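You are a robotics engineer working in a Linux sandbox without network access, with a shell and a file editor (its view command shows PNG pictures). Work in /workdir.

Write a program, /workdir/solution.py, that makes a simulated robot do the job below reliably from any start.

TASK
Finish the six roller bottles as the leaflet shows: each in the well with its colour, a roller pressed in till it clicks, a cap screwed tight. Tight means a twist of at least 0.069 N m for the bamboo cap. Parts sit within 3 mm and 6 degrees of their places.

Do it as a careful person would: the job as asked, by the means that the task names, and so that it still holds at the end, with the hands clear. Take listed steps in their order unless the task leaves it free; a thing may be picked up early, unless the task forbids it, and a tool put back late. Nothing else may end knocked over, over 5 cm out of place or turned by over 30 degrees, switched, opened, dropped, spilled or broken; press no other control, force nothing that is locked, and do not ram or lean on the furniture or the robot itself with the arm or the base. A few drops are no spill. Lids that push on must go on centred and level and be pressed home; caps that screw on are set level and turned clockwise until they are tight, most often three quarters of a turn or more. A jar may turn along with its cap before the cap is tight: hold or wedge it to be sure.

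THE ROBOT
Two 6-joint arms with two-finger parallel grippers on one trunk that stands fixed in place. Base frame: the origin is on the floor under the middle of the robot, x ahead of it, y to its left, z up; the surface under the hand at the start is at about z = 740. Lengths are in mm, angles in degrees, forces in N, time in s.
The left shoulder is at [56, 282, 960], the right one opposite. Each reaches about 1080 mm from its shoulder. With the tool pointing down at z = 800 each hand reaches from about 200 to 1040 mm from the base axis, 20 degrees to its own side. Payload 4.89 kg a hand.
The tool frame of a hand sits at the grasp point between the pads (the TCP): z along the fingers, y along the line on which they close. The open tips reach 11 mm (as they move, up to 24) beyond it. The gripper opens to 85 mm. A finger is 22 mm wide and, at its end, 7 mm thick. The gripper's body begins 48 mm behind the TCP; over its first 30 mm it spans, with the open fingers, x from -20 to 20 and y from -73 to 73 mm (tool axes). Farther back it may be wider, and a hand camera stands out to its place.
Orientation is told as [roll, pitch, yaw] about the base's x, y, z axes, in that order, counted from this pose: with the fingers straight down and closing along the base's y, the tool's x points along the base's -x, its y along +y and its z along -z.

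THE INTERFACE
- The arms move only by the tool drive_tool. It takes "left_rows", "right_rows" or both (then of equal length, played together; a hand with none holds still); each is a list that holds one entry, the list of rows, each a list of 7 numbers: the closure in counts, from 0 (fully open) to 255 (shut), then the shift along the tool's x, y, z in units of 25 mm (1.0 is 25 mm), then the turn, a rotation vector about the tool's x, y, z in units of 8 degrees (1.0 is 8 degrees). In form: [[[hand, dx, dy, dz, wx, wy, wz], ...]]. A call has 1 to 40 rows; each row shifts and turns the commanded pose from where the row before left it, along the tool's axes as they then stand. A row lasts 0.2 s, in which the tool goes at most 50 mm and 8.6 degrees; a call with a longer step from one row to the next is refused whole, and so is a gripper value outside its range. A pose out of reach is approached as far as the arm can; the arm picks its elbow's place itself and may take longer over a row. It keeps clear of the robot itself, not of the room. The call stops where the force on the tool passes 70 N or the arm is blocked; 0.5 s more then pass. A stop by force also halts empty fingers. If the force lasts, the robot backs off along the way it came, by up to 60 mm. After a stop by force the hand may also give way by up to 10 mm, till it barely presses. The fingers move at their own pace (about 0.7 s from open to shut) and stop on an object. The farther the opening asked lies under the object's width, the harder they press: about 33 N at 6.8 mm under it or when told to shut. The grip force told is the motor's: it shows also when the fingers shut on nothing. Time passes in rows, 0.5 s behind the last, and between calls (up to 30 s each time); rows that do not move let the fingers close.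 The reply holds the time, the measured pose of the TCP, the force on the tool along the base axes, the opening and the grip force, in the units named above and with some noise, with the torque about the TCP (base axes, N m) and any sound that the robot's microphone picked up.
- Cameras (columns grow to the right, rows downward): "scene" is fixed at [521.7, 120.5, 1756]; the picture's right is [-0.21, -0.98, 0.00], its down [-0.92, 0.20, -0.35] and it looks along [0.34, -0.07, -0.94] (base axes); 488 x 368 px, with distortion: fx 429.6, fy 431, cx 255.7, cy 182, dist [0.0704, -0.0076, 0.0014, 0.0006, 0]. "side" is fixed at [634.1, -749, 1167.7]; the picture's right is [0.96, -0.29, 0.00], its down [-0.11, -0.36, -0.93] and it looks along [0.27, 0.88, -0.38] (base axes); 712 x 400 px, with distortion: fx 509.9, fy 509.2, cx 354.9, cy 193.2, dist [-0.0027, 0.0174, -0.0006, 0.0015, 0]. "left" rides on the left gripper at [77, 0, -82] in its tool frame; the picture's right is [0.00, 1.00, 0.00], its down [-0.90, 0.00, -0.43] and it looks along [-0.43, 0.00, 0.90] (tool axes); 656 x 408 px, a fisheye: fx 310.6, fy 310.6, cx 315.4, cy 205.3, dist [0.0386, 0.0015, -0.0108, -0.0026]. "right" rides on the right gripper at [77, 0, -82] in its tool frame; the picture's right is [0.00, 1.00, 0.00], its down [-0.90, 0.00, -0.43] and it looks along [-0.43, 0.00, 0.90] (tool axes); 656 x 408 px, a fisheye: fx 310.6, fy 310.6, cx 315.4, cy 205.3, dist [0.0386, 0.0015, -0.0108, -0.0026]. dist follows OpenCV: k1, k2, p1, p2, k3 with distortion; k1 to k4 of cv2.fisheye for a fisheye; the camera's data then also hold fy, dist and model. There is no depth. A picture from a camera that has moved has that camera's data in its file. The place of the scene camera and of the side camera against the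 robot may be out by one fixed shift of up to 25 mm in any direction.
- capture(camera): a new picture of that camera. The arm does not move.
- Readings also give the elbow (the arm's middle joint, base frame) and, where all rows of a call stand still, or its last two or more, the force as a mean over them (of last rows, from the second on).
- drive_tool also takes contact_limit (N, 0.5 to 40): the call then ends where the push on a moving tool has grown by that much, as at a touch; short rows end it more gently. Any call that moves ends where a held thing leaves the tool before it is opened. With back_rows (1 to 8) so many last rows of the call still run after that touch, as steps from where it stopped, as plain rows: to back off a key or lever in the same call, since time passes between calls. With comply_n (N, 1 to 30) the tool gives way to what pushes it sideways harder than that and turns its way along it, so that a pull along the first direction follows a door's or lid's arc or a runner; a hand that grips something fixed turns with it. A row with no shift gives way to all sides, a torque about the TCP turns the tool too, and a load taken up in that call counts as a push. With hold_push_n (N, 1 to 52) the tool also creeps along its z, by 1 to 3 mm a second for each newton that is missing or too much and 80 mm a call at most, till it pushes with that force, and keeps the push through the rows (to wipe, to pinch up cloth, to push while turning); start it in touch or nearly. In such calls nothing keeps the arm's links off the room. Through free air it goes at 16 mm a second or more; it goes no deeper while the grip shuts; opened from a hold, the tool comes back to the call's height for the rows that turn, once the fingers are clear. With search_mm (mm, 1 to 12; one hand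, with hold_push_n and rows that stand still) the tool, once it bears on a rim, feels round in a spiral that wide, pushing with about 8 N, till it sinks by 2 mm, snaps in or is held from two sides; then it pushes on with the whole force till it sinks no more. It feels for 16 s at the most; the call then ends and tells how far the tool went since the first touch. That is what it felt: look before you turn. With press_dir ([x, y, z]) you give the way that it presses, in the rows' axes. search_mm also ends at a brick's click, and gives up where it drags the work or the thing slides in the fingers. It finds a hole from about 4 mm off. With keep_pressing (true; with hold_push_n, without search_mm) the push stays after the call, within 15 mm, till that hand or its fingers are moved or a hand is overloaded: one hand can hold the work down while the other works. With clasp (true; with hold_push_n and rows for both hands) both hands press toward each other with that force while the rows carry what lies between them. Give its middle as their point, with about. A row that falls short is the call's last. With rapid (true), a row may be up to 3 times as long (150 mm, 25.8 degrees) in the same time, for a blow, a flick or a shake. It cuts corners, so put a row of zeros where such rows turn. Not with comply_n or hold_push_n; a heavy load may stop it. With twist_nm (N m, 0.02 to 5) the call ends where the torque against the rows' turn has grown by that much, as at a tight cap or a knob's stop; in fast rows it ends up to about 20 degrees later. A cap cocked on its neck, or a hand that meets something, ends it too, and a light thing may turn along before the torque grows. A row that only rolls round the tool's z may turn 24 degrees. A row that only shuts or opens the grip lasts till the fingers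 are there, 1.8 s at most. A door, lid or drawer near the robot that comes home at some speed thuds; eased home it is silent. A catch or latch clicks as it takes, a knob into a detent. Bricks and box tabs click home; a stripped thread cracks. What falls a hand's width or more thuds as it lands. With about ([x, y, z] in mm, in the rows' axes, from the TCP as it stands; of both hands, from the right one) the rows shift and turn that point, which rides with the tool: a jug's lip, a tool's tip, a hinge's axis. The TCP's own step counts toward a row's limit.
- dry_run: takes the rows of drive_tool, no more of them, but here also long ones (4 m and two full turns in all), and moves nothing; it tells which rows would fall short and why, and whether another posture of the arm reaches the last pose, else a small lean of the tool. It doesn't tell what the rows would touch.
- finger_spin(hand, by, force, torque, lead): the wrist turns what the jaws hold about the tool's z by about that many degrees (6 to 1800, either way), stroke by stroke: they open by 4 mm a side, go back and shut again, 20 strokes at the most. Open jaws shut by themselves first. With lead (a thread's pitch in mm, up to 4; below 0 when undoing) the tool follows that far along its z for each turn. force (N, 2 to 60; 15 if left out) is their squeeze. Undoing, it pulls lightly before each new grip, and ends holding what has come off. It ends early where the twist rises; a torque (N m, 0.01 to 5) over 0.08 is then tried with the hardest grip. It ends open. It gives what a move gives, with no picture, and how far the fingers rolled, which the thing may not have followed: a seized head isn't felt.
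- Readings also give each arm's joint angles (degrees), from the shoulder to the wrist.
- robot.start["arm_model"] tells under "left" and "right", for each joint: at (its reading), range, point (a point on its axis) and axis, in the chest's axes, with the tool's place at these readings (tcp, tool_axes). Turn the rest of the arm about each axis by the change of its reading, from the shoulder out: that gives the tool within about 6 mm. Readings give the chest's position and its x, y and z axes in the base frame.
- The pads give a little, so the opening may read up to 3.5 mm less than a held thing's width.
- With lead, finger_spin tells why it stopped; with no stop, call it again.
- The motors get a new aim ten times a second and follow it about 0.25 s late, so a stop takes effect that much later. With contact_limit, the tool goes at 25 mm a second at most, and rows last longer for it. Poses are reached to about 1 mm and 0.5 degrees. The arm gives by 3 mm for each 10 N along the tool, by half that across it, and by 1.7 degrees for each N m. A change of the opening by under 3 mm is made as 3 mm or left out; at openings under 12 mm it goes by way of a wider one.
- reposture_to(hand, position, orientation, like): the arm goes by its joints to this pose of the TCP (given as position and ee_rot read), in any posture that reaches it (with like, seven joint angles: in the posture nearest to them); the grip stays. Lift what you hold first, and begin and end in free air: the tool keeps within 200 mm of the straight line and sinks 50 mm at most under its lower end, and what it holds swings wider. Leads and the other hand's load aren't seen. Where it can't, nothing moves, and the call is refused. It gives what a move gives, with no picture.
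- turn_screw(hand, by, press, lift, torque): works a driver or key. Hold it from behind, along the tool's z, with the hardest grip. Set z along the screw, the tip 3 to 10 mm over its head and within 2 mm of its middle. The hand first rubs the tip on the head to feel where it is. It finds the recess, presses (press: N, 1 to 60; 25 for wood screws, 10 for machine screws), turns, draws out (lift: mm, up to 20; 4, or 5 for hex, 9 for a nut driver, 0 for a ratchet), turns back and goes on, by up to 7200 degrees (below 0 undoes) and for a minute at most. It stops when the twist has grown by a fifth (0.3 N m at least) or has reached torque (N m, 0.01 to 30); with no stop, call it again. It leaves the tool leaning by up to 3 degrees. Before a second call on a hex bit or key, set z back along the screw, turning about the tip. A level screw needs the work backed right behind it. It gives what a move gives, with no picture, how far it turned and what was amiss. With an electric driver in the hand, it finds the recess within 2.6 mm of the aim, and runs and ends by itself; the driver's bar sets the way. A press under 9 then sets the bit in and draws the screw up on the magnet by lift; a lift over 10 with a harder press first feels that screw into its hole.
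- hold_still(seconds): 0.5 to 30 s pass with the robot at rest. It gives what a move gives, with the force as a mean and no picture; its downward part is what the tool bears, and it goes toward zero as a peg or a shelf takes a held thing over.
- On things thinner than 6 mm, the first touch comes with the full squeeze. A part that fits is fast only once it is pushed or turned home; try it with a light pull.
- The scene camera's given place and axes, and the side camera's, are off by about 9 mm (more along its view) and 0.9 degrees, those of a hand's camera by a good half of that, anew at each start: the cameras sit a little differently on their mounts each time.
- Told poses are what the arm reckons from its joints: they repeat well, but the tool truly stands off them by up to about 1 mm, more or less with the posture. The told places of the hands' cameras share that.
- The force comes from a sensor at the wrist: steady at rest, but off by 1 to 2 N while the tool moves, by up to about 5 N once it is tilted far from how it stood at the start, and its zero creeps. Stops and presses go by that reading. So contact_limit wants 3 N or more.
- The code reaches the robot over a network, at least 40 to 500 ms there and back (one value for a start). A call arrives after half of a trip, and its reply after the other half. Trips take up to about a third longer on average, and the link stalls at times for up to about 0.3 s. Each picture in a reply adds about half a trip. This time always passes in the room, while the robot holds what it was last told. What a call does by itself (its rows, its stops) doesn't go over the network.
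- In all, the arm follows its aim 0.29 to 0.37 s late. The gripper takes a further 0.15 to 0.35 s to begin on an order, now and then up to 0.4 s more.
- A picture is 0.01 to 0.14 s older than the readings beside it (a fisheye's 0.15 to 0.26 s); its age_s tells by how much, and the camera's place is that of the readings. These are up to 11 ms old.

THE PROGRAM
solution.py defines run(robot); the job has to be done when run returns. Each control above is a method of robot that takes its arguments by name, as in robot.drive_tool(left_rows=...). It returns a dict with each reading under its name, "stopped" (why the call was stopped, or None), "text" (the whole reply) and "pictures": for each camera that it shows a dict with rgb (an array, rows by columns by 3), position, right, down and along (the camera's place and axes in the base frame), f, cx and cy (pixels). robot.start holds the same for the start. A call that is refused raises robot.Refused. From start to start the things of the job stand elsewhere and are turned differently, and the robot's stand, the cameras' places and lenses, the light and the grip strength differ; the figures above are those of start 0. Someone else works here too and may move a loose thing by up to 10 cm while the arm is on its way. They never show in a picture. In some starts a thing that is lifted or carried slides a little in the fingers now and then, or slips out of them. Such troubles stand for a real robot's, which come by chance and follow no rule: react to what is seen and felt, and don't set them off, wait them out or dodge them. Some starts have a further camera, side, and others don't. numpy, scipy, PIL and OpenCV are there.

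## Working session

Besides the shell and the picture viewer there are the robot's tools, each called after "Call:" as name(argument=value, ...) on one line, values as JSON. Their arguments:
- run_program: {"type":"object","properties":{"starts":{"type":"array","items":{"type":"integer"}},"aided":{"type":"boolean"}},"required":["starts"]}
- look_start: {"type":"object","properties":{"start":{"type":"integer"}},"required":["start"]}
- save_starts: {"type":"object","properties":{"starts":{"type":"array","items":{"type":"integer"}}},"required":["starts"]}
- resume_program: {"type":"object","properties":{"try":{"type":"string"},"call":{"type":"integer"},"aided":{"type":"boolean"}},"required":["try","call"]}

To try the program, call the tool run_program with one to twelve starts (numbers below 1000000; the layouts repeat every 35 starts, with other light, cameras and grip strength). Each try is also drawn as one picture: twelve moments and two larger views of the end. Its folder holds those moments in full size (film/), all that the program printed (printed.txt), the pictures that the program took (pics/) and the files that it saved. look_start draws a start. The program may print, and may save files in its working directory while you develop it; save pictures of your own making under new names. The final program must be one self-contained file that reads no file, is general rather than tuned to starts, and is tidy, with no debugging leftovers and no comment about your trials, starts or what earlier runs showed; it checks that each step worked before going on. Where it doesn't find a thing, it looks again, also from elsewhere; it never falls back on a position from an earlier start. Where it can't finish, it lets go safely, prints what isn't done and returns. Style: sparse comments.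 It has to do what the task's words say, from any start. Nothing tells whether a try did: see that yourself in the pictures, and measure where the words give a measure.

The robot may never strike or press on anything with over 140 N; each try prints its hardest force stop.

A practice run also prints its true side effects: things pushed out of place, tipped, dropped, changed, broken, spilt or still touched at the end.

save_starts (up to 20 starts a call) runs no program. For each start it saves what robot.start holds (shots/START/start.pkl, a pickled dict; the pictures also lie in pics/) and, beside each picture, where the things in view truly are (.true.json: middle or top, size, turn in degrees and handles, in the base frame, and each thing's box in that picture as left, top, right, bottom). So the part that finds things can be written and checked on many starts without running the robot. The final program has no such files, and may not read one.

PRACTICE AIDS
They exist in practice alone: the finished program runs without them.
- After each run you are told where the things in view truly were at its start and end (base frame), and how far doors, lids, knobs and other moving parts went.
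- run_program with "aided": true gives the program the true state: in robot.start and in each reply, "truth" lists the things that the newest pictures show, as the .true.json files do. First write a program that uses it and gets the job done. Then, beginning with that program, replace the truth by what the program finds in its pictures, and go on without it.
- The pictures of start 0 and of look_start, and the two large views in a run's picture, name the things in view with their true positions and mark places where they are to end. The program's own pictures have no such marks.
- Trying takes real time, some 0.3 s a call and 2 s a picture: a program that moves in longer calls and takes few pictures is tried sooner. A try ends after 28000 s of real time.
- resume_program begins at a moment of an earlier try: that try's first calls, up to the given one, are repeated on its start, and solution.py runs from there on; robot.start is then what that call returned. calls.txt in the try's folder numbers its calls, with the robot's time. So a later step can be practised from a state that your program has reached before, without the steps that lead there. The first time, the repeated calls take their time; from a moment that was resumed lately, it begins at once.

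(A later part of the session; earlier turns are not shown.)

```bash
cd /workdir; cat src/c_view.py src/d_block.py src/e_fixed.py
```

```text
# ---------------------------------------------------------------- pictures

def finger_sections(width):
    """Cross-sections of a finger from its tip back: z, inner y, outer y and half its x."""
    end, inner = tip(width), width / 2
    return np.array([(end, inner, inner + 7.5, 11), (end - 5, inner, inner + 7.5, 11),
                     (end - 6, inner, inner + 13, 11), (end - 30, inner, inner + 15, 11),
                     (end - 38, inner, inner + 25, 18), (end - 46, inner + 4, inner + 30, 18),
                     (-70, 8, 63 + width / 8.5, 20)])


def corners(section):
    z, inner, outer, half = section
    return grid([-half, half], [inner, outer], [z])


class View:
    """A picture of a hand camera, split into brightness and colour."""

    def __init__(self, picture, arm):
        self.arm, self.tool, self.width = arm, arm.pose(), arm.width()
        self.focal = np.array([picture["f"], picture["fy"]], np.float32)
        self.middle = np.array([picture["cx"], picture["cy"]], np.float32)
        self.lens = [float(k) for k in picture["dist"]][::-1] + [1.0]
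        self.rgb = cv2.GaussianBlur(picture["rgb"].astype(np.float32), (0, 0), 0.7)
        self.place()
        self.light = np.log(self.rgb.max(-1) + 10)
        balanced = self.rgb / self.white()
        red, green, blue = np.moveaxis(balanced / (balanced.mean(-1, keepdims=True) + 12), -1, 0)
        self.tint = np.dstack([red - (green + blue) / 2, 0.866 * (green - blue)])

    def aim(self):
        (p, R), mount = self.tool, self.arm.mount
        self.eye, self.axes = p + R @ (CAMERA_AT + mount[:3]), R @ CAMERA_AXES @ turn(mount[3:])

    def place(self):
        """Sets the camera's pose and marks the pixels that the fingers leave clear."""
        self.aim()
        p, R = self.tool
        rows, columns = np.indices(self.rgb.shape[:2])
        clear = (np.hypot(columns - self.middle[0], rows - self.middle[1]) < 1.06 * self.focal[0]).astype(np.uint8)
        sections = finger_sections(self.width)
        for side, pair in product((1, -1), zip(sections, sections[1:])):
            outline = self.project(p + np.vstack([corners(s) for s in pair]) * [1, side, 1] @ R.T)
            cv2.fillConvexPoly(clear, cv2.convexHull(outline.round().astype(np.int32)), 0)
        self.clear = cv2.erode(clear, np.ones((7, 7), np.uint8), borderValue=0).astype(np.float32)

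    def white(self):
        """The colour that the bare table has in this picture."""
        pixels = self.rgb[::4, ::4][self.clear[::4, ::4] > 0] + 1
        pixels = pixels[pixels.max(-1) <= max(250, np.percentile(pixels.max(-1), 30))]
        pixels = pixels[pixels.min(-1) >= np.percentile(pixels.min(-1), 70)]
        return np.median(pixels / pixels.mean(-1, keepdims=True), 0)

    def project(self, points):
        seen = (np.asarray(points) - self.eye).astype(np.float32) @ self.axes.astype(np.float32)
        aside = np.hypot(seen[..., 0], seen[..., 1]) + 1e-6
        theta = np.minimum(np.arctan2(aside, seen[..., 2]), 1.35)
        return seen[..., :2] * (theta * np.polyval(self.lens, theta ** 2) / aside)[..., None] * self.focal + self.middle

    def sees(self, points):
        return sample(self.clear, self.project(points))


def sample(image, pixels):
    flat = np.asarray(pixels, np.float32).reshape(-1, 2)
    padded = np.concatenate([flat, np.zeros((1024 - len(flat) % 1024, 2), np.float32)]).reshape(-1, 1024, 2)
    values = cv2.remap(image, padded, None, cv2.INTER_LINEAR, borderMode=cv2.BORDER_REPLICATE)
    return values.reshape(-1, *image.shape[2:])[:len(flat)].reshape(np.shape(pixels)[:-1] + image.shape[2:])


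def blur(image, sigma):
    return cv2.GaussianBlur(image, (0, 0), sigma)


def climb(score, starts, spread, rounds=14, tries=40):
    """Improves each start by a narrowing random search; gives the ends and their scores, best first."""
    best = np.array(starts, float).reshape(-1, len(spread))
    rows = np.arange(len(best))
    for scale in np.geomspace(1, 0.04, rounds):
        trials = best[:, None] + RNG.normal(size=(len(best), tries, len(spread))) * spread * scale
        trials[:, 0] = best
        scores = score(trials.reshape(-1, len(spread))).reshape(len(best), tries)
        best, value = trials[rows, scores.argmax(1)], scores.max(1)
    order = np.argsort(-value)
    return best[order], value[order]


def placed(poses, points):
    """Where points, given with their true heights, lie for each pose (x, y, yaw)."""
    along = heading(poses[:, 2])[:, None]
    flat = points[:, :1] * along + points[:, 1:2] * np.cross(UP, along)
    return flat + (poses[:, :3] * [1, 1, 0])[:, None] + points * UP


# ---------------------------------------------------------------- the block

BLOCK_HALF = (124, 29)
BLOCK_TOP, WELL_BOTTOM = TABLE + 24, TABLE + 6
WELLS = grid(np.arange(-100, 101, 40), [8], [BLOCK_TOP])
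DOTS = WELLS - [0, 24, 0]


def block_score(views, poses, order):
    """How much the dots stand out bright and coloured, and the wells dark, against the wood between them."""
    marks = np.concatenate([DOTS, WELLS])
    points = placed(poses, np.concatenate([marks, marks - [18, 0, 0], marks + [18, 0, 0]]))
    total = 0
    for view in views:
        pixels = view.project(points)
        seen = sample(np.dstack([blur(view.light, 2), view.clear]), pixels).reshape(-1, 3, 12, 2)
        step = (seen[:, :1, :, 0] - seen[:, 1:, :, 0]) * np.repeat([1, -1], 6)
        wood = seen[:, 1:, :, 0] - np.median(seen[:, 1:, :, 0], axis=(1, 2), keepdims=True)
        fits = np.tanh(step.min(1) / 0.4) / (1 + (np.abs(wood).max(1) / 0.4) ** 2)
        for well, kind in enumerate(order):
            fits[:, well] *= 0.5 + 1.5 * sample(blur(kind.likeness(view), 2), pixels[:, well])
        total = total + (fits * seen[..., 1].min(1)).mean(1)
    return total / len(views)


def find_block(views, order=(), around=(790, 50), reach=330):
    poses = grid(*[np.arange(c - reach, c + reach, 8) for c in around[:2]], np.arange(0, 360, 5))
    scores = np.concatenate([block_score(views, some, order) for some in np.array_split(poses, reach // 12)])
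    poses, scores = climb(lambda q: block_score(views, q, order), poses[np.argsort(-scores)[:40]], [5, 5, 3])
    if scores[0] < 0.25:
        raise Setback("the block was not found")
    return Frame(at_height(poses[0], 0), poses[0, 2])


def round_mark(view, centre, radius, span):
    """The middle of the level circle whose edge shows near a place, or None."""
    spokes = heading(np.arange(0, 360, 9.0))
    for span in (span, 2.5, 1.5):
        radii = np.arange(radius - span, radius + span, 0.1)
        profile = sample(view.rgb, view.project(centre + spokes[:, None] * radii[:, None]))
        slope = norm(ndimage.gaussian_filter1d(profile, 4, axis=1, order=1))
        edge = spokes[:, :2] * radii[slope.argmax(1), None]
        fit = least_squares(lambda q: norm(edge - q[:2]) - q[2], [0, 0, radius], loss="cauchy", f_scale=0.3)
        centre = centre + fit.x * [1, 1, 0]
    whole = view.sees(centre + spokes * radius).min() > 0.5
    return centre if whole and np.mean(np.abs(fit.fun) < 0.5) > 0.75 and abs(fit.x[2] - radius) < 0.8 else None


def sight_marks(view, block):
    marks = [(mark, 8) for mark in DOTS] + [(mark, 10.5) for mark in WELLS]
    seen = [(mark, round_mark(view, block.world(mark), radius, 5)) for mark, radius in marks]
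    return [(mark, centre) for mark, centre in seen if centre is not None]


def track_block(view, block, order):
    """The block's exact pose, or None if it does not show about where it was."""
    seen = np.array(sight_marks(view, block))
    if len(seen) < 3 or np.ptp(seen[:, 0, 0]) < 70:
        return None
    fit = least_squares(lambda q: (placed(q[None], seen[:, 0])[0] - seen[:, 1]).ravel(),
                        [*block.origin[:2], block.yaw], loss="cauchy", f_scale=0.4)
    block = Frame(at_height(fit.x, 0), fit.x[2])
    colours = sum(sample(kind.likeness(view), pixel) > 0.25 for kind, pixel in zip(order, view.project(block.world(DOTS))))
    return block if colours >= 2 and np.sum(norm(fit.fun.reshape(-1, 3)) < 1) >= 3 else None


def calibrate(arm, views, block):
    """Fits the block's pose and the camera's seat on the hand to the dots and wells in several views."""
    sightings = []
    for view in views:
        with suppress(Setback):
            frame = find_block([view], (), block.origin, 16)
            if norm(frame.world(DOTS) - block.world(DOTS)).max() < 25:
                sightings += [(view, mark, view.project(centre)) for mark, centre in sight_marks(view, frame)]

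    def misses(q):
        arm.mount = q[3:]
        for view in views:
            view.aim()
        frame = Frame(at_height(q, 0), q[2])
        off = [view.project(frame.world(mark)) - pixel for view, mark, pixel in sightings]
        return np.concatenate(off + [q[3:] * [0.05, 0.05, 0.05, 1, 1, 1]])

    fit = least_squares(misses, [*block.origin[:2], block.yaw, *arm.mount], loss="soft_l1", f_scale=0.5,
                        jac=lambda q: np.array([misses(q + d) - misses(q - d) for d in 0.05 * np.eye(9)]).T / 0.1)
    fitting = [view for (view, _, _), miss in zip(sightings, norm(fit.fun.reshape(-1, 2))) if miss < 1.5]
    if min(map(fitting.count, views)) < 3 or norm(fit.x[3:6]) > 20 or norm(fit.x[6:]) > 2.5:
        arm.mount = np.zeros(6)
        raise Setback("the block's marks were not seen well")
    arm.mount = fit.x[3:]
    for view in views:
        view.place()
    return Frame(at_height(fit.x, 0), fit.x[2])


# ---------------------------------------------------------------- trays and leaflet

PLATE = TABLE + 8


def polygon_edge(vertices, z, count=5):
    """Points along a counter-clockwise polygon, each with the direction that leads out of it."""
    first = np.array([at_height(v, z) for v in vertices])
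    sides = np.roll(first, -1, 0) - first
    return np.array([(a + t * side, unit(np.cross(side, UP)))
                     for a, side in zip(first, sides) for t in np.linspace(0.1, 0.9, count)])


def rectangle_edge(x, y, z, half_x, half_y):
    return polygon_edge(np.array([(1, 1), (-1, 1), (-1, -1), (1, -1)]) * [half_x, half_y] + [x, y], z)


def hole_edges(centres, radius):
    return np.array([(c + radius * out, out) for c in centres for out in heading(np.arange(0, 360, 60.0))])


def edge_score(views, poses, edges, inset):
    """How clearly the edges run from dark to light, for each pose."""
    points = placed(poses, np.concatenate([edges[:, 0] + sign * inset * edges[:, 1] for sign in (-1, 1)]))
    total, seen = 0, 0.3 * len(edges)
    for view in views:
        layers = np.dstack([blur(view.light, inset / 3), view.clear])
        inner, outer = np.split(sample(layers, view.project(points)), 2, axis=1)
        clear = inner[..., 1] * outer[..., 1]
        total = total + dot(np.tanh((outer[..., 0] - inner[..., 0]) / 0.3), clear)
        seen = seen + clear.sum(1)
    return total / seen


def slab(x, y, z, half_x, half_y, step=0.6):
    return grid(*[c + np.linspace(-half, half, round(2 * half / step) + 1) for c, half in ((x, half_x), (y, half_y))], [z])


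class Fixture:
    """A tray or the leaflet: the edges by which it is known and the surface to keep clear of."""

    def __init__(self, name, edges, surface, ys):
        self.name, self.edges, self.surface, self.ys = name, edges, surface, ys

    def find(self, views, near=None):
        if near:
            poses = [[*near.origin[:2], near.yaw]] * 8
        else:
            poses = grid(np.arange(650, 1130, 8), np.arange(*self.ys, 8), np.arange(-32, 33, 4))
            scores = np.concatenate([edge_score(views, some, self.edges, 6) for some in np.array_split(poses, 20)])
            poses = poses[np.argsort(-scores)[:25]]
        poses, _ = climb(lambda q: edge_score(views, q, self.edges, 5), poses, [5, 5, 2], 8)
        poses, scores = climb(lambda q: edge_score(views, q, self.edges, 2), poses[:4], [2, 2, 1])
        if scores[0] < 0.15:
            raise Setback(f"the {self.name} was not found")
        return Frame(at_height(poses[0], 0), poses[0, 2])


def tray(name, ys, bar_xs, bar_top, bar_half, hole, peg_xs=()):
    plate, bars = (0, 0, PLATE, 127.5, 120.5), [(x, 0, bar_top, *bar_half) for x in bar_xs]
    edges = [rectangle_edge(*plate), hole_edges(grid(bar_xs, [-65, 0, 65], [bar_top]), hole)]
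    edges += [rectangle_edge(*bar) * [[1], [-1]] for bar in bars]
    square = slab(0, 0, 0, 7, 7)
    pegs = [peg + square[norm(square) < 6.5] for peg in grid(peg_xs, [-65, 0, 65], [PLATE + 6])]
    return Fixture(name, np.concatenate(edges), np.concatenate([slab(*box) for box in [plate] + bars] + pegs), ys)


def leaflet():
    prints = np.concatenate([rectangle_edge(51, -134, 0, 14, 61),
                             polygon_edge([(60, 56), (38, 60), (24, -56), (47, -60)], 0),
                             polygon_edge([(48, 183), (28, 186), (17, 84), (37, 82)], 0)])
    lean = turn([0, -60, 0]).T
    return Fixture("leaflet", prints @ lean + [UP * TABLE, UP * 0], slab(165, 0, 1, 165, 211) @ lean + UP * TABLE, (-200, 420))


LEFT_TRAY = tray("left tray", (180, 620), (-45, 45), PLATE + 12, (18, 82), 10.5)
RIGHT_TRAY = tray("right tray", (-420, 40), (-95, -40), PLATE + 9, (12, 77), 5, peg_xs=(30, 90))
LEAFLET = leaflet()
```

```bash
cd /workdir; cat src/f_parts.py src/g_scene.py
```

```text
# ---------------------------------------------------------------- loose parts

@cache
def skin_of(profile, rings=129, spokes=120):
    stations = np.linspace(profile[0][0], profile[-1][0], rings)[:, None, None]
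    return (np.interp(stations, *zip(*profile)) * heading(np.arange(spokes) * 360 / spokes) + stations * UP).reshape(-1, 3)


@cache
def outline_table(profile):
    """For every 4 degrees between axis and line of sight: points of the outline and their normals."""
    skin, table = skin_of(profile), []
    for theta in range(0, 181, 4):
        axes = turn([0, theta, 0])
        seen = skin @ axes
        flat = 200 + 5 * seen[:, :2] / (1 - seen[:, 2:] / 170)
        image = np.zeros((400, 400), np.uint8)
        image[tuple(flat.round().astype(int).T[::-1])] = 1
        image = cv2.dilate(image, cv2.getStructuringElement(cv2.MORPH_ELLIPSE, (7, 7)))
        edge = max(cv2.findContours(image, cv2.RETR_EXTERNAL, cv2.CHAIN_APPROX_NONE)[0], key=len)[:, 0]
        picks = np.linspace(0, len(edge), 36, endpoint=False).astype(int)
        along = unit(edge[(picks + 5) % len(edge)] - edge[picks - 5].astype(float))
        table.append([skin[norm(flat - edge[picks, None]).argmin(1)], along[:, ::-1] * [-1, 1] @ axes[:, :2].T])
    return np.array(table, np.float32)


@dataclass(eq=False)
class Kind:
    """A kind of part. Stations run along its axis, from its centre toward its top."""

    name: str
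    profile: tuple  # station and radius, from foot to top
    grip: tuple  # the stations between which the pads can hold it
    bare: tuple  # the station that the pads must leave bare for mounting, and how far to the sides
    entry: tuple  # how far over its final height it meets its seat, and comes to rest by itself
    hue: float = None
    strength: float = None
    hollow: int = 0  # 1 if the top is open, -1 if the foot is
    taper: float = 0.0

    def __post_init__(self):
        self.half, self.radius = -self.profile[0][0], max(radius for _, radius in self.profile)

    @lru_cache(16)
    def likeness(self, view):
        if self.hue is None:
            return 4 * np.log(view.rgb.min(-1) + 10)
        along, across = np.moveaxis(view.tint @ turn(UP * self.hue)[:2, :2].astype(np.float32) / self.strength, -1, 0)
        spread = 0.25 if 0 < self.hue < 60 else 0.5
        return np.clip(1.5 * along - 0.4, 0, 1) * np.exp(-(across / spread / np.maximum(along, 0.6)) ** 2)

    @lru_cache(16)
    def slopes(self, view, sigma):
        """The slopes of likeness and of brightness, scaled so that each clear edge peaks near 1."""
        like, layers = self.likeness(view), []
        if self.hue is not None:
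            like = cv2.dilate(like, np.ones((3, 3)))  # colour fades a pixel inside the outline
        for image, faint in ((like, 0.12), (view.light, 0.06)):
            down, right = np.gradient(blur(image, sigma) * (1 + sigma))
            peak = cv2.dilate(np.hypot(down, right), np.ones((2 * round(1.5 + sigma) + 1,) * 2)) + faint
            layers += [right / peak, down / peak]
        return np.dstack(layers).astype(np.float32)

    def drop(self, axis):
        """How far the lowest point lies under the centre."""
        rise = axis[..., 2:]
        stations, radii = np.array(self.profile + ((self.half, 0),)).T
        return np.max(radii * np.sqrt(1.000001 - rise ** 2) - stations * rise, -1)

    def at_rest(self, poses, levels, leaning=False):
        """The nearest poses in which the part stands, lies or leans on one of the levels."""
        axis = unit(poses[:, 3:])
        if not leaning:
            lying = unit(unit(axis * [1, 1, 0]) - UP * self.taper)
            axis = np.where(np.abs(axis[:, 2:]) > 0.75, UP * np.sign(axis), lying)
        gaps = (poses[:, 2] - self.drop(axis))[:, None] - levels
        return np.hstack([poses[:, :3] - UP * np.take_along_axis(gaps, np.abs(gaps).argmin(1)[:, None], 1), axis])

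    def outline(self, view, poses):
        axis, toward = unit(poses[:, 3:]), unit(view.eye - poses[:, :3])
        side = unit(np.cross(axis, toward))
        basis = np.stack([np.cross(side, axis), side, axis], 1).astype(np.float32)
        facing = dot(axis, toward)
        row = np.rint(np.degrees(np.arccos(facing)) / 4).astype(int)
        return outline_table(self.profile)[row] @ basis[:, None], basis, facing

    def score(self, views, poses, sigma=0.6):
        """How well each pose (centre and axis) matches the outlines in the views."""
        centre, axis = poses[:, None, :3], unit(poses[:, 3:])
        total = 0
        for view in views:
            outline, basis, facing = self.outline(view, poses)
            pixels = view.project(centre + outline[:, 0])
            inward = unit(view.project(centre + outline[:, 0] - outline[:, 1]) - pixels)
            slopes, clear = sample(self.slopes(view, sigma), pixels), sample(view.clear, pixels)
            match = 0.75 * dot(slopes[..., :2], inward).clip(0) ** 2 + 0.25 * dot(slopes[..., 2:], inward) ** 2
            match = np.mean(match * clear + 0.1 * (1 - clear), 1)
            if self.hollow:
                rim = self.profile[0 if self.hollow < 0 else -1][1] - 1.2
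                face = grid([0], [-rim, rim, -3, 3], [self.half]) * np.sign(facing)[:, None, None]
                light = sample(view.light, view.project(centre + face @ basis))
                dark = np.tanh((light[:, :2].mean(1) - light[:, 2:].mean(1) - 0.2) / 0.2)
                shown = np.interp(facing * self.hollow, [-0.5, -0.28, 0.28, 0.5], [-1, 0, 0, 1])
                match = match * (1 + 0.2 * dark * shown)
            total = total + match
        return total / len(views) * (1 - 3 * self.taper * axis[:, 2] ** 2)


BOTTLES = [Kind(f"{colour} bottle", ((-32, 10), (22, 10), (22.1, 7.2), (32, 7.2)),
                grip=(-32, 22), bare=(-8, 45), entry=(18, 0), hue=hue, strength=strength, hollow=1)
           for colour, hue, strength in (("purple", -96, 0.48), ("blue", -140, 0.76), ("green", 126, 0.6),
                                         ("yellow", 49, 0.85), ("orange", 23, 0.96), ("pink", -24, 0.38))]
ROLLER = Kind("roller", ((-11, 4.3), (-10.3, 4.9), (-3.9, 4.9), (-3.8, 7.25), (7.6, 6.45), (8.6, 5.3)),
              grip=(-3.8, 7.6), bare=(-5.3, 3), entry=(7.5, 1.5), taper=0.07)
CAP = Kind("cap", ((-15, 10.5), (14, 10.5), (15, 9.7)),
           grip=(-15, 14), bare=(-11, 4), entry=(24, 5), hue=40, strength=0.4, hollow=-1)
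LEVELS = (TABLE, PLATE, PLATE + 9, PLATE + 12, BLOCK_TOP)
SEAT_HEIGHTS = {ROLLER: TABLE + 74, CAP: TABLE + 75}


class Part:
    def __init__(self, kind, centre, axis, score=1.0, lead=1.0):
        self.kind, self.centre, self.axis = kind, np.array(centre, float), unit(np.array(axis, float))
        self.score, self.lead = score, lead

    def covers(self, point, margin):
        along = (point - self.centre) @ self.axis
        aside = norm(point - self.centre - along * self.axis)
        return abs(along) < self.kind.half + margin and aside < self.kind.radius + margin

    def skin(self, *fineness):
        return self.centre + skin_of(self.kind.profile, *fineness) @ align(UP, self.axis + 1e-6).T

    def fill(self, view):
        """The share of the part that shows its colour; of a roller, that stands out white."""
        skin, like = self.skin(12, 8) - self.centre, self.kind.likeness(view)
        core = view.project(self.centre + 0.7 * skin)
        if self.kind is not ROLLER:
            unlabelled = np.abs(skin @ self.axis + 2) > 13 * (self.kind in BOTTLES)
            return np.mean(sample(like, core[unlabelled]) > 0.25)
        points, normals = self.kind.outline(view, self.pose())[0][0]
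        around = sample(like, view.project(self.centre + points + 2 * normals))
        return np.mean(around < np.median(sample(like, core)) - 0.15) * np.mean(norm(sample(view.tint, core)) < 0.16)

    def pose(self):
        return np.hstack([self.centre, self.axis])[None]

    def match(self, views, sigma=0.6):
        return self.kind.score(views, self.pose(), sigma)[0]


def fit_part(kind, views, spot, height_at):
    """The best pose of a part that rests near a spot; its lead is that over the reversed pose."""
    def search(axes, reach, leaning):
        levels = np.append(np.intersect1d(height_at(spot + slab(0, 0, 0, reach, reach, 3)), LEVELS), spot[2])
        if kind in BOTTLES and BLOCK_TOP in levels:
            levels = np.append(levels, WELL_BOTTOM)

        def score(poses, sigma=0.6):
            return kind.score(views, kind.at_rest(poses, levels, leaning), sigma)

        slides = RNG.uniform(-1, 1, (50, len(axes), 1)) * (kind.half - 6) * axes + RNG.normal(0, 3, (50, len(axes), 3))
        centres = (spot + slides) * [1, 1, 0] + UP * (RNG.choice(levels, (50, 1, 1)) + kind.drop(axes)[:, None])
        poses = np.concatenate([centres, np.broadcast_to(axes, centres.shape)], -1)
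        scores = score(poses.reshape(-1, 6), 2).reshape(50, -1)
        poses = poses[scores.argmax(0), np.arange(len(axes))][np.argsort(-scores.max(0))[:10]]
        spread = np.repeat([1, 1 / kind.half], 3)
        poses, _ = climb(lambda q: score(q, 2), poses, 3 * spread, 6, 30)
        poses = kind.at_rest(np.concatenate([poses[:3], poses[:3] * [1, 1, 1, -1, -1, -1]]), levels, leaning)
        poses, scores = climb(score, poses, 1.4 * spread, 14, 30)
        poses = kind.at_rest(poses, levels, leaning)
        reverse = scores[poses[:, 3:] @ poses[0, 3:] < 0].max(initial=0)
        return Part(kind, poses[0, :3], poses[0, 3:], scores[0], scores[0] - reverse)

    level = heading(np.arange(0, 360, 360 / 23))
    resting = search(np.vstack([level, UP, UP, -UP, -UP]), 6, False)
    leaning = search(unit(np.vstack([level + 0.5 * UP, resting.axis])), 1.5 * kind.half, True)
    skin = leaning.skin(16, 12)
    under = height_at(skin)
    propped = np.any((under > skin[:, 2].min() + 3) & (under > skin[:, 2] - 2.5))
    margin = (0.03 if propped else 0.08) * (1 if kind.hue else 2)
    return leaning if leaning.score > resting.score + margin and 0.13 < abs(leaning.axis[2]) < 0.97 else resting


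def ring(radius):
    return np.hypot(*np.mgrid[-radius:radius + 1, -radius:radius + 1]) == radius


def likely_spots(kind, views, floor):
    """Places on a 2 mm grid of floor points where the views agree that such a part may lie."""
    total, seen = 0, 1e-3
    for view in views:
        pixels = view.project(floor + UP * kind.radius)
        like = blur(sample(kind.likeness(view), pixels), kind.radius / 4.5)
        if kind in BOTTLES:
            shoulder = blur(sample(kind.likeness(view), view.project(floor + UP * 50)), 2)
            like = like * (0.6 + 0.4 * shoulder)
        if kind is ROLLER:
            as_table = ndimage.median_filter(like + 2.4 * (floor[..., 2] > TABLE + 1), footprint=ring(13))
            peak = like - ndimage.percentile_filter(like, 75, footprint=ring(5))
            white = (like > as_table - 1) & (norm(blur(sample(view.tint, pixels), 1)) < 0.13)
            like = np.tanh(3 * peak).clip(0) * white
        weight = cv2.erode(sample(view.clear, pixels), np.ones((7, 7))) * (300 / norm(floor - view.eye)) ** 3
        total, seen = total + weight * like, seen + weight
    heat = total / seen
    peaks = (heat == ndimage.maximum_filter(heat, 7)) & (heat > 0.3) & np.isin(floor[..., 2], LEVELS)
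    return floor[peaks][np.argsort(-heat[peaks])]


def dot_colours(views, block):
    """The kind of bottle that belongs in each well."""
    tints = np.median([sample(view.tint, view.project(block.world(DOTS))) for view in views], 0)
    _, choice = linear_sum_assignment(wrap(azimuth(tints)[:, None] - [kind.hue for kind in BOTTLES]) ** 2)
    return [BOTTLES[index] for index in choice]


# ---------------------------------------------------------------- what is known of the table

MAP_CORNER, MAP_SHAPE = np.array([330, -750]), np.array([950, 1650])
MARGINS = (1, 3, 8, 20)


def cells(points):
    index = np.clip(np.rint(points[..., :2] - MAP_CORNER).astype(int), 0, MAP_SHAPE - 1)
    return index[..., 0], index[..., 1]


def pile(heights, points):
    np.maximum.at(heights, cells(points), points[:, 2].astype(np.float32))


class Scene:
    """The heights of the fixed things, the block with what is seated in it, and the loose parts."""

    def __init__(self):
        self.ground = np.full(MAP_SHAPE, TABLE, np.float32)
        self.fixtures, self.block, self.parts = {}, None, []
        self.seated = [[] for _ in WELLS]

    def set_fixtures(self, frames):
        self.fixtures.update(frames)
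        left, right = self.fixtures[LEFT_TRAY].origin, self.fixtures[RIGHT_TRAY].origin
        (front, first), (back, _), (_, last) = cells(right - [390, 280, 0]), cells(right + 340), cells(left + 340)
        # Far from the trays the table is not searched and counts as taken.
        self.ground[:] = TABLE + 110
        self.ground[:back - 290] = TABLE + 35
        self.ground[:back, first:last] = TABLE
        self.ground[:front] = TABLE - 1
        for fixture, frame in self.fixtures.items():
            pile(self.ground, frame.world(fixture.surface))

    def seat(self, well, kind):
        return Part(kind, at_height(self.block.world(WELLS[well]), SEAT_HEIGHTS.get(kind, TABLE + 38)), UP)

    def loose(self, kind):
        return [part for part in self.parts if part.kind is kind]

    def forget(self, part):
        self.parts = [other for other in self.parts if other is not part]

    def lacks(self, kind):
        return sum(kind in kinds for kinds in self.seated) < (1 if kind in BOTTLES else len(WELLS))

    def add_seated(self, well, kind):
        self.seated[well].append(kind)
        self.parts = [part for part in self.parts if self.lacks(part.kind)]

    def mounted(self, without=()):
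        return [self.seat(well, kind) for well, kinds in enumerate(self.seated) for kind in kinds if well not in without]

    def floor(self, with_block=True):
        heights = self.ground.copy()
        if self.block and with_block:
            pile(heights, self.block.world(slab(0, 0, BLOCK_TOP, *BLOCK_HALF)))
        return heights

    def relief(self, *without):
        """The heights of all but the named parts, wells or block, widened by each of the margins."""
        heights = self.floor(self.block not in without)
        for part in self.parts + self.mounted(without):
            if part not in without:
                pile(heights, part.skin())
        layers = [heights]
        for step in np.diff((0,) + MARGINS):
            shape = cv2.MORPH_ELLIPSE if step < 8 else cv2.MORPH_RECT
            layers.append(cv2.dilate(layers[-1], cv2.getStructuringElement(shape, (2 * int(step) + 1,) * 2)))
        return cv2.merge(layers[1:])

    def refresh(self, views, centre, reach):
        """Brings the list of loose parts around a place up to date with the views."""
        heights, hiding = self.floor(), self.floor()
        for part in self.mounted():
            pile(hiding, part.centre + slab(0, 0, part.kind.half + 4, 15, 15))

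        def showing(point):
            around = point + grid([-12, 12], [-12, 12], [0])
            good = [v for v in views if v.sees(around).min() > 0.5 and in_sight(hiding, point, v.eye)]
            return sorted(good, key=lambda v: norm((v.eye - point) * [2, 2, 1]))[:3]

        def real(part):
            seen = showing(part.centre)
            return (bool(seen) and part.match(seen, 2) > (0.2 if part.kind is CAP else 0.13)
                    and max(map(part.fill, seen[:2])) > (0.55 if part.kind in BOTTLES else 0.7))

        def gone(part):
            return np.all(np.abs(part.centre - centre)[:2] < reach) and showing(part.centre) and not real(part)

        self.parts = [part for part in self.parts if not gone(part)]
        xs, ys = (np.arange(c - r, c + r, 2.0) for c, r in zip(centre, np.broadcast_to(reach, 2) + 20))
        floor = grid(xs, ys, [0]).reshape(len(xs), len(ys), 3)
        floor[..., 2] = ndimage.grey_opening(heights[cells(floor)], 8)
        for kind in filter(self.lacks, [*BOTTLES, CAP, ROLLER]):
            for spot in likely_spots(kind, views, floor)[:3 if kind in BOTTLES else 16]:
                middle, known = spot + UP * kind.radius, self.parts + self.mounted()
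                if not showing(middle) or any(other.covers(middle, 2) for other in known):
                    continue
                part = fit_part(kind, showing(middle), spot, lambda points: heights[cells(points)])
                if real(part) and not any(other.covers(part.centre, 3) for other in known):
                    self.parts.append(part)
            if kind in BOTTLES:
                for double in sorted(self.loose(kind), key=lambda part: -part.score)[1:]:
                    self.parts.remove(double)


def in_sight(heights, point, eyes):
    line = point + np.linspace(0.08, 1, 24)[:, None] * (eyes[..., None, :] - point)
    return np.all(line[..., 2] > heights[cells(line)], -1)
```

```bash
cd /workdir; cat src/h_plan.py src/dbg.py
```

```text
# ---------------------------------------------------------------- planning

WRIST_UNDERSIDE = slab(0, 0, -55, 52, 52, 17)


def box_points(xs, ys, zs):
    return grid(*[np.linspace(low, high, int((high - low) / 13) + 2) for low, high in (xs, ys, zs)])


@cache
def hand_points(width):
    """Points on the hand in its tool frame, and how each moves as the fingers part."""
    sections = finger_sections(width)[::-1]
    finger = []
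    for z in np.append(sections[:, 0], np.arange(-62, sections[-3, 0] - 3, 9)):
        inner, outer, half = (np.interp(z, sections[:, 0], column) for column in sections.T[1:])
        finger.append(grid(np.linspace(-half, half, 5), np.linspace(inner, outer, int((outer - inner) / 14) + 2), [z]))
    fingers = np.concatenate(finger + [points * [1, -1, 1] for points in finger])
    body = np.concatenate([box_points((-20, 20), (-20, 20), (-43, -42)), box_points((-22, 22), (-72, 72), (-98, -86)),
                           box_points((36, 103), (-20, 20), (-120, -81)), box_points((-60, -30), (-20, 20), (-124, -81))]
                          + [42 * heading(np.arange(0, 360, 20.0)) - UP * z for z in (95, 115, 140, 170)])
    return np.concatenate([fingers, body]), np.concatenate([np.sign(fingers) * [0, 1, 0], 0 * body])


def gaps(relief, arm, p, R, points):
    """How far hand and wrist stay above each layer of the relief, for each pose."""
    wrist = (arm.links.solve(p, R)[2][:, :, None] + WRIST_UNDERSIDE).reshape(len(p), -1, 3)
    world = np.concatenate([p[:, None] + points @ np.swapaxes(R, 1, 2), wrist], 1)
    return (world[..., 2:].astype(np.float32) - relief[cells(world)]).min(1)


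def comfort(arm, p, R):
    """A merit that falls as the arm nears the end of its reach or of its wrist's range."""
    spare, angles, _ = arm.links.solve(p, R)
    reached = arm.links.reaches(p, R) & arm.links.reaches(p + 40 * UP, R)
    return np.where(reached, np.interp(spare, [4, 25], [-0.5, 0]) - norm(angles / [70, 60, 220]) ** 4 / 2, -100)


def viewpoint(relief, arm, target, direction, distance, roll=None):
    """A pose from which the hand's camera sees the target from about that direction."""
    count = 3000
    toward = unit(unit(direction) + RNG.normal(size=(count, 3)) * RNG.uniform(0, 0.8, (count, 1)) ** 2)
    bearing = unit(RNG.uniform([-0.2, -0.25, 1], [0.2, -0.08, 1], (count, 3))) @ CAMERA_AXES.T
    R = turn(toward * RNG.uniform(-180, 180, (count, 1))) @ align(bearing, -toward)
    stretch = RNG.uniform(0, 0.8, count) ** 2
    eyes = target + distance * (1 + stretch[:, None]) * toward
    p = eyes - R @ CAMERA_AT
    angles, now = arm.links.solve(p, R)[1], arm.links.solve(*arm.aim)[1]
    cost = angle(toward, direction) / 5 + 6 * stretch + norm(angles[:, :2]) / 50
    cost += np.abs(angles[:, 2] - now[2]) / 100 if roll is None else np.abs(angles[:, 2] - roll) / 20
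    cost += 100 * ~(arm.links.reaches(p, R, 12) & (R[:, 2, 2] < -0.55))
    best = np.argsort(cost)[:400]
    cost = cost[best] + 100 * (gaps(relief, arm, p[best], R[best], arm.points())[:, 3] < 25)
    cost += 5 * ~in_sight(relief[..., 0], target, eyes[best])
    if cost.min() > 100:
        raise Setback("there is no place to look from")
    return p[best[cost.argmin()]], R[best[cost.argmin()]]


def route(relief, arm, p, R):
    """Stops that lead to a pose within the arm's reach and over everything on the table."""
    start, best = arm.aim, (-np.inf, None)
    for rise, back in ((None, 0), (0, 0), (40, 0), (30, 20), (90, 0), (70, 20),
                       (50, 70), (130, 50), (70, 150), (180, 150), (180, 280)):
        stops = [(p, R)]
        if rise is not None:
            top = max(start[0][2], p[2]) + rise
            stops = [(at_height(q - back * unit(q - arm.links.base), top), Q) for q, Q in (start, (p, R))] + stops
        ps, Rs = map(np.array, zip(*arm.path(start, stops, 20, 8)))
        if arm.links.solve(ps, Rs)[0][1:].min() > 2:
            room = gaps(relief, arm, ps, Rs, arm.points())[:, 3]
            spare = room.min() - min(18, room[0] - 1, room[-1] - 1)
            if spare >= 0:
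                return stops
            best = max(best, (spare, stops), key=lambda option: option[0])
    if best[0] < -12:
        raise Setback("there is no free way")
    return best[1]


Grasp = namedtuple("Grasp", "merit arm p R opening bite direct")


def plan_grasp(relief, arm, part, by_ends, shunned=()):
    """The best way to take a part by its sides or its ends; a direct grasp can also mount it."""
    kind = part.kind
    width = 2 * (kind.half if by_ends else kind.radius)
    points, parting = hand_points(width)
    stations = np.linspace(*kind.grip, 28)[:, None]
    base, upright = azimuth(part.axis) + 90 * by_ends, abs(part.axis[2]) > 0.95

    def inside(spots):
        return np.minimum(11 - np.abs(spots[..., 0]), tip(width) - spots[..., 2])

    def lay_out(q):
        yaw, roll, pitch, station, aside, depth, gap = q.T
        skew, roll = (yaw + 90) % 180 - 90, (roll - roll.clip(-10, 10)).clip(-25, 25) * (not (by_ends or upright))
        R = turn(roll[:, None] * part.axis) @ tool_axes(0, pitch.clip(-58, 58), base + yaw - skew.clip(-10, 10))
        axis, gap = part.axis @ R, gap.clip(1.5, 6)
        across = np.abs(axis[:, 1]).clip(0, 1)
        along = np.sqrt(1 - across ** 2)
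        opening = 2 * (kind.half * across + kind.radius * along + gap)
        centre = (np.stack([aside, 0 * yaw, tip(width) - depth], 1) - station[:, None] * axis) * [1, 0, 1]
        p = part.centre - (R @ centre[..., None])[..., 0]
        room = gaps(relief, arm, p, R, points + parting * (opening - width)[:, None, None] / 2)
        lift = (1.3 - room[:, :1]).clip(0)
        p, centre, room = p + lift * UP, centre - lift * R[:, 2], room + lift

        depths = inside(centre[:, None] + stations * axis[:, None] * (not by_ends))
        bite, span = depths.max(1), (depths / 2).clip(0, 1).mean(1) * np.ptp(kind.grip)
        slant = np.degrees(np.arctan2(axis[:, 0], -axis[:, 2]))
        foot = centre[:, None] + kind.bare[0] * axis[:, None]
        foot = foot + np.linspace(-1, 1, 21)[:, None] * kind.bare[1] * np.cross(axis, [0, 1, 0])[:, None]
        lack = np.sum(np.clip([(np.abs(slant) - 51) / 8, 10 * across - 1, 2.5 - bite, 3 - span / 2, inside(foot).max(1)], 0, None), 0)
        direct = lack == 0
        merit = (np.interp(bite, [-30, -3, -2, 1.5, 4, 9], [-30, -6, -2, 2, 3, 3.3])
                 + np.interp(span, [0, 9, 22], [0, 0.6, 1]) * (not by_ends)
                 + direct * np.interp(slant, [-51, -45, 0, 45, 51], [1.3, 1.5, 1.8, 1.8, 1.6])
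                 + np.interp(gap, [1.5, 3, 6], [0, 1, 1.4])
                 + np.interp(room[:, 1], [-3, 0], [0, 1.2]) + np.interp(room[:, 2], [-30, -10, 0], [0, 0.4, 0.7])
                 - np.interp(along if by_ends else across, [0, 0.25, 1], [0, 0.75, 12])
                 - np.abs(pitch) / 150 - np.abs(roll) / 15 + comfort(arm, p, R)
                 - 20 * (centre[:, 2] - kind.half * np.abs(axis[:, 2]) < -22) - 20 * (opening > OPEN)
                 - 2 * ((np.abs(slant) > 140) & (not by_ends)))
        for failed in shunned:
            merit -= 2 * (norm(turn_between(failed, R)) < 25)
        return lack, merit, p, R, opening, bite, direct

    def search(pull):
        def score(q):
            lack, merit, *_ = lay_out(q)
            return merit - pull * lack

        count = 700
        yaws = 180 * RNG.integers(0, 2, count) + RNG.uniform(-1, 1, count) ** (1 if upright else 3) * (90 if upright else 45)
        starts = np.column_stack([yaws, 30 * RNG.uniform(-1, 1, count) ** 3,
                                  RNG.uniform([-58, kind.grip[0], -8, 2, 1], [58, kind.grip[1], 8, 12, 7], (count, 5))])
        return climb(score, starts[np.argsort(-score(starts))[:6]], [12, 8, 12, 5, 5, 4, 2.5], 14, 16)[0][0]

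    options = lay_out(np.array([search(pull) for pull in (0, 0 if by_ends else 2)]))[1:]
    merit, *rest = max(zip(*options), key=lambda option: option[0])
    return Grasp(merit, arm, *rest)


def plan_release(relief, arm, held, place, rise, yaws=None):
    """The tool pose that brings a held part's centre to a place, its axis rising by so many degrees."""
    pitches = np.arange(-56, 56.1, 0.25)
    rises = 90 - angle(tool_axes(0, pitches, 0) @ held.axis, UP)
    pitch = pitches[np.argmin(np.abs(rises - rise) + 0.01 * np.abs(pitches))]
    R = tool_axes(0, pitch, np.arange(0, 360, 7.5) if yaws is None else yaws)
    p = place - R @ held.centre
    room = gaps(relief, arm, p, R, hand_points(round(arm.width()) + 9)[0])
    merit = comfort(arm, p, R) + room.clip(-10, 2) @ [0.3, 0.2, 0.05, 0.02]
    if merit.max() < -50:
        raise Setback("the place is out of reach")
    return p[merit.argmax()], R[merit.argmax()]


def free_room(relief):
    return cv2.distanceTransform((relief[..., 0] == TABLE).astype(np.uint8), cv2.DIST_L2, 3)


def spare_spot(relief, arm):
    spots = grid(np.arange(560, 720, 10), arm.side * np.arange(-100, 500, 10), [TABLE])
    merit = free_room(relief)[cells(spots)].clip(0, 100) - 0.08 * norm(spots - [610, arm.side * 270, TABLE])
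    return spots[merit.argmax()]


def work_place(relief, block):
    """Free table, crosswise in front of the robot, where both hands reach every well."""
    poses = grid(np.arange(560, 670, 10), np.arange(-60, 130, 10), [90 if wrap(block.yaw) > 0 else -90])
    room = free_room(relief)[cells(placed(poses, slab(0, 0, 0, *BLOCK_HALF, 10)))].min(1)
    best = poses[np.argmax(room.clip(0, 70) - 0.1 * norm(poses[:, :2] - [620, 60]))]
    return Frame(at_height(best, 0), best[2])


def plan_block_grasp(reliefs, arm, frames, stations):
    """The best hold across the block for taking it through the frames: merit, arm and tool poses."""
    options = grid(stations, np.arange(-50, 51, 5), [0, 180], [4, 10])
    R = tool_axes(0, options[:, 1], options[:, 2])
    tips = options[:, :1] * [1, 0, 0] + UP * (TABLE + options[:, 3:] + 11 * np.abs(R[:, 2, :1]))
    p = tips - tip(2 * BLOCK_HALF[1]) * R[..., 2]
    merits = []
    for frame, relief in zip(frames, reliefs):
        pose = frame.world(p), frame.axes @ R
        merits.append(comfort(arm, *pose) + gaps(relief, arm, *pose, hand_points(70)[0]).clip(-5, 1) @ [2, 0.3, 0.2, 0.05])
    merit = np.min(merits, 0) - np.abs(options) @ [0.01, 0.01, 0, 0.05]
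    best = merit.argmax()
    return merit[best], arm, [(frame.world(p[best]), frame.axes @ R[best]) for frame in frames]


def plan_slide(relief, block, home):
    """Frames along which the block slides over free table to its home, or close to it."""
    room, outline = free_room(relief), slab(0, 0, 0, *BLOCK_HALF, 12)
    start = np.array([*block.origin[:2], block.yaw])
    goal = np.array([*home.origin[:2], block.yaw + wrap(home.yaw - block.yaw)])
    steps = np.linspace(0, 1, 13)[:, None]

    def way(q):
        via, end = q[:, None, :3], goal + q[:, None, 3:]
        return np.concatenate([start + steps * (via - start), via + steps[1:] * (end - via)], 1)

    def merit(q):
        poses = way(q)
        free = room[cells(placed(poses.reshape(-1, 3), outline))].min(1).reshape(len(q), -1)
        length = norm(np.diff(poses, axis=1) * [1, 1, 2]).sum(1)
        return (free.min(1).clip(0, 12) + 0.5 * free.clip(0, 25).mean(1) - 0.5 * norm(q[:, 3:] * [1, 1, 2])
                - 0.01 * length - (550 - q[:, 0]).clip(0))

    vias = grid(np.arange(560, 760, 30), goal[1] + np.arange(-80, 81, 20), np.linspace(start[2], goal[2], 4))
    starts = np.hstack([vias, 0 * vias])
    best, _ = climb(merit, starts[np.argsort(-merit(starts))[:4]], [20, 20, 10, 5, 5, 2], tries=25)
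    return [Frame(at_height(pose, 0), pose[2]) for pose in way(best[:1])[0]]


# ---- development logging (not part of the final program)
import pickle as _pk, time as _tm, traceback as _tb, builtins as _bi
_LOG = open('log.txt', 'w', buffering=1); _VF = open('views.pkl', 'wb'); _ST = dict(calls=0, views=0, depth=0, t=0, truth=None)
def _f(x):
    if isinstance(x, Part): return f"<{x.kind.name} {_f(x.centre)} ax{np.round(x.axis, 2).tolist()} s{x.score:.2f} l{x.lead:.2f}>"
    if isinstance(x, Kind): return x.name
    if isinstance(x, Arm): return x.name
    if isinstance(x, View): return f"v{x.n}"
    if isinstance(x, Frame): return f"F({x.origin[0]:.1f},{x.origin[1]:.1f},{x.yaw:.1f})"
    if isinstance(x, Grasp): return f"G(m{x.merit:.1f} {x.arm.name} {_f(x.p)} {_f(x.R)} o{x.opening:.0f} b{x.bite:.1f} d{int(x.direct)})"
    if isinstance(x, np.ndarray) and x.shape == (3, 3): return 'R' + str(np.round(Rotation.from_matrix(x @ TOOL_DOWN).as_euler('xyz', degrees=True)).astype(int).tolist()).replace(' ', '')
    if isinstance(x, np.ndarray): return str(np.round(x.astype(float), 1).tolist()).replace(' ', '') if x.size < 12 else 'arr'
    if isinstance(x, (list, tuple)): return '[' + ','.join(map(_f, x)) + ']' if len(x) < 25 else 'list'
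    if isinstance(x, (float, np.floating)): return f"{x:.2f}"
    return str(x)
def _log(*a): _LOG.write(f"{_ST['calls']:4d} " + ' ' * _ST['depth'] + ' '.join(x if isinstance(x, str) else _f(x) for x in a) + '\n')
def _wrap(owner, name, after=None, enter=True):
    fn = getattr(owner, name) if owner else globals()[name]
    def w(*a, **k):
        if enter: _log(name, *a[bool(owner):])
        _ST['depth'] += 1
        try: r = fn(*a, **k)
        except Setback as e:
            if not getattr(e, 'seen', 0): e.seen = 1; _log('!!', name, str(e))
            raise
        finally: _ST['depth'] -= 1
        if after: _log(' =' + name, *after(r, *a))
        return r
    setattr(owner, name, w) if owner else globals().__setitem__(name, w)
def _near(c):
    T = [t for t in _ST['truth'] or [] if t['name'] != 'bottle block']
    if not T: return ''
    t = min(T, key=lambda t: norm(c - t['centre'])); return f"TRUE {t['name']} err{_f(c - t['centre'])} tilt{t['tilt']}" if norm(c - t['centre']) < 25 else ''
def _blk(f):
    T = [t for t in _ST['truth'] or [] if t['name'] == 'bottle block']
    return f"err{_f((f.origin - T[0]['centre'])[:2])}" if T and f else ''
def print(*a):
    _log('PRINT', *map(str, a))
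    if str(a[0]).startswith(('Not done', 'All six')): _bi.print(*a)
def _picture(self):
    r = self.robot.capture(camera=self.name); pic = dict(r['pictures'][self.name]); v = View(pic, self)
    _ST['calls'] += 1; v.n = _ST['views']; _ST['views'] += 1; _ST['truth'] = r.get('truth')
    pic['rgb'] = None; sc = _ST['job'].scene
    _pk.dump(dict(call=_ST['calls'], arm=self.name, pose=self.pose(), width=self.width(), pic=pic, truth=r.get('truth'), mount=self.mount,
        held=self.held and (self.held.kind.name, self.held.centre, self.held.axis), block=sc.block and (sc.block.origin, sc.block.yaw),
        fix={k.name: (f.origin, f.yaw) for k, f in sc.fixtures.items()}, seated=[[k.name for k in s] for s in sc.seated],
        parts=[(p.kind.name, p.centre, p.axis, p.score, p.lead) for p in sc.parts]), _VF); _VF.flush()
    return v
Arm.picture = _picture
_DL = open('drive.txt', 'w', buffering=1)
class _Robot:
    def __init__(s, r): s.r = r
    def __getattr__(s, n): return getattr(s.r, n)
    def drive_tool(s, **k):
        _ST['calls'] += 1; r = s.r.drive_tool(**k); h = 'left' if 'left_rows' in k else 'right'
        _DL.write(f"{_ST['calls']} t{r['time']} {h[0]} n{len(k[h + '_rows'][0])} {[(a, b) for a, b in k.items() if 'rows' not in a and 'dir' not in a]} " + ' '.join(str(np.array(r[f'{h}_{x}']).tolist()).replace(' ', '') for x in ('position', 'ee_rot', 'force', 'wrist_torque', 'grip_width')) + f" {r['stopped'] or ''} {r.get('heard') or ''}\n")
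        if r.get('heard'): _log('HEARD', str(r['heard']))
        if r['stopped'] and 'as was asked' not in r['stopped']: _log('STOP', r['stopped'][:110])
        a = getattr(_ST.get('job'), h, None)
        if a and a.held is not None and r.get('truth'):
            p, R = np.array(r[h + '_position']), tool_axes(*r[h + '_ee_rot']); key = a.held.kind.name.split()[0] if a.held.kind in BOTTLES else 'steel' if a.held.kind is ROLLER else 'bamboo'
            T = [((np.array(t['centre']) - p) @ R - a.held.centre, t['tilt']) for t in r['truth'] if key in t['name']]
            if T:
                d, tilt = min(T, key=lambda t: norm(t[0])); tilt -= angle(R @ a.held.axis, UP); old = _ST.get('slip')
                if norm(d) < 25 and (old is None or old[0] is not a.held or norm(old[1] - d) > 1.8 or abs(old[2] - tilt) > 3):
                    _log('INHAND' if old is None or old[0] is not a.held else 'SLIP', d, f'tilt{tilt:.0f} down', -R[2]); _ST['slip'] = a.held, d, tilt
        return r
for _n in ('overview', 'fetch', 'mount', 'seat_bottle', 'press_roller', 'screw_cap', 'bring_block', 'return_block', 'recover'): _wrap(Job, _n)
_wrap(Job, 'calibrate', lambda r, j, a: (j.scene.block, a.mount, [k.name[:2] for k in j.order]))
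_wrap(Job, 'survey', lambda r, j, a: (list(j.scene.fixtures.values()), '\n' + '\n'.join('          ' + _f(p) for p in j.scene.parts)))
_wrap(Job, 'locate_block', lambda r, j: (j.scene.block,), False)
_wrap(Job, 'inspect', lambda r, j, p: (r, f"v{_ST['views'] - 1}", r and _near(r.centre)))
_wrap(Job, 'pick', lambda r, j, *a: (j.arm.held, j.arm.width()))
_wrap(Job, 'set_down', lambda r, j: (r,), False)
_wrap(Job, 'take_block', lambda r, j, *a: (j.arm, r[0], r[-1]), False)
_wrap(Arm, 'lower', lambda r, a, p: (p, r), False)
_wrap(Arm, 'push', lambda r, a, f: (f, a.pose()[0]), False)
_wrap(Arm, 'twist', lambda r, a: (r, a.pose()[0]), False)
_wrap(Job, 'feel', lambda r, *a: (r,), False)
_wrap(None, 'track_block', lambda r, v, *b: (v, r, _blk(r)), False)
_init = Job.__init__
def _jinit(self, robot): _init(self, robot); _ST['job'] = self
Job.__init__ = _jinit
_run = run
def run(robot):
    t, c = _tm.time(), _tm.process_time()
    try: _run(_Robot(robot))
    except Exception: _log(_tb.format_exc()); _bi.print(_tb.format_exc()[-600:])
    _log(f"real {_tm.time() - t:.0f} cpu {_tm.process_time() - c:.0f}")
```

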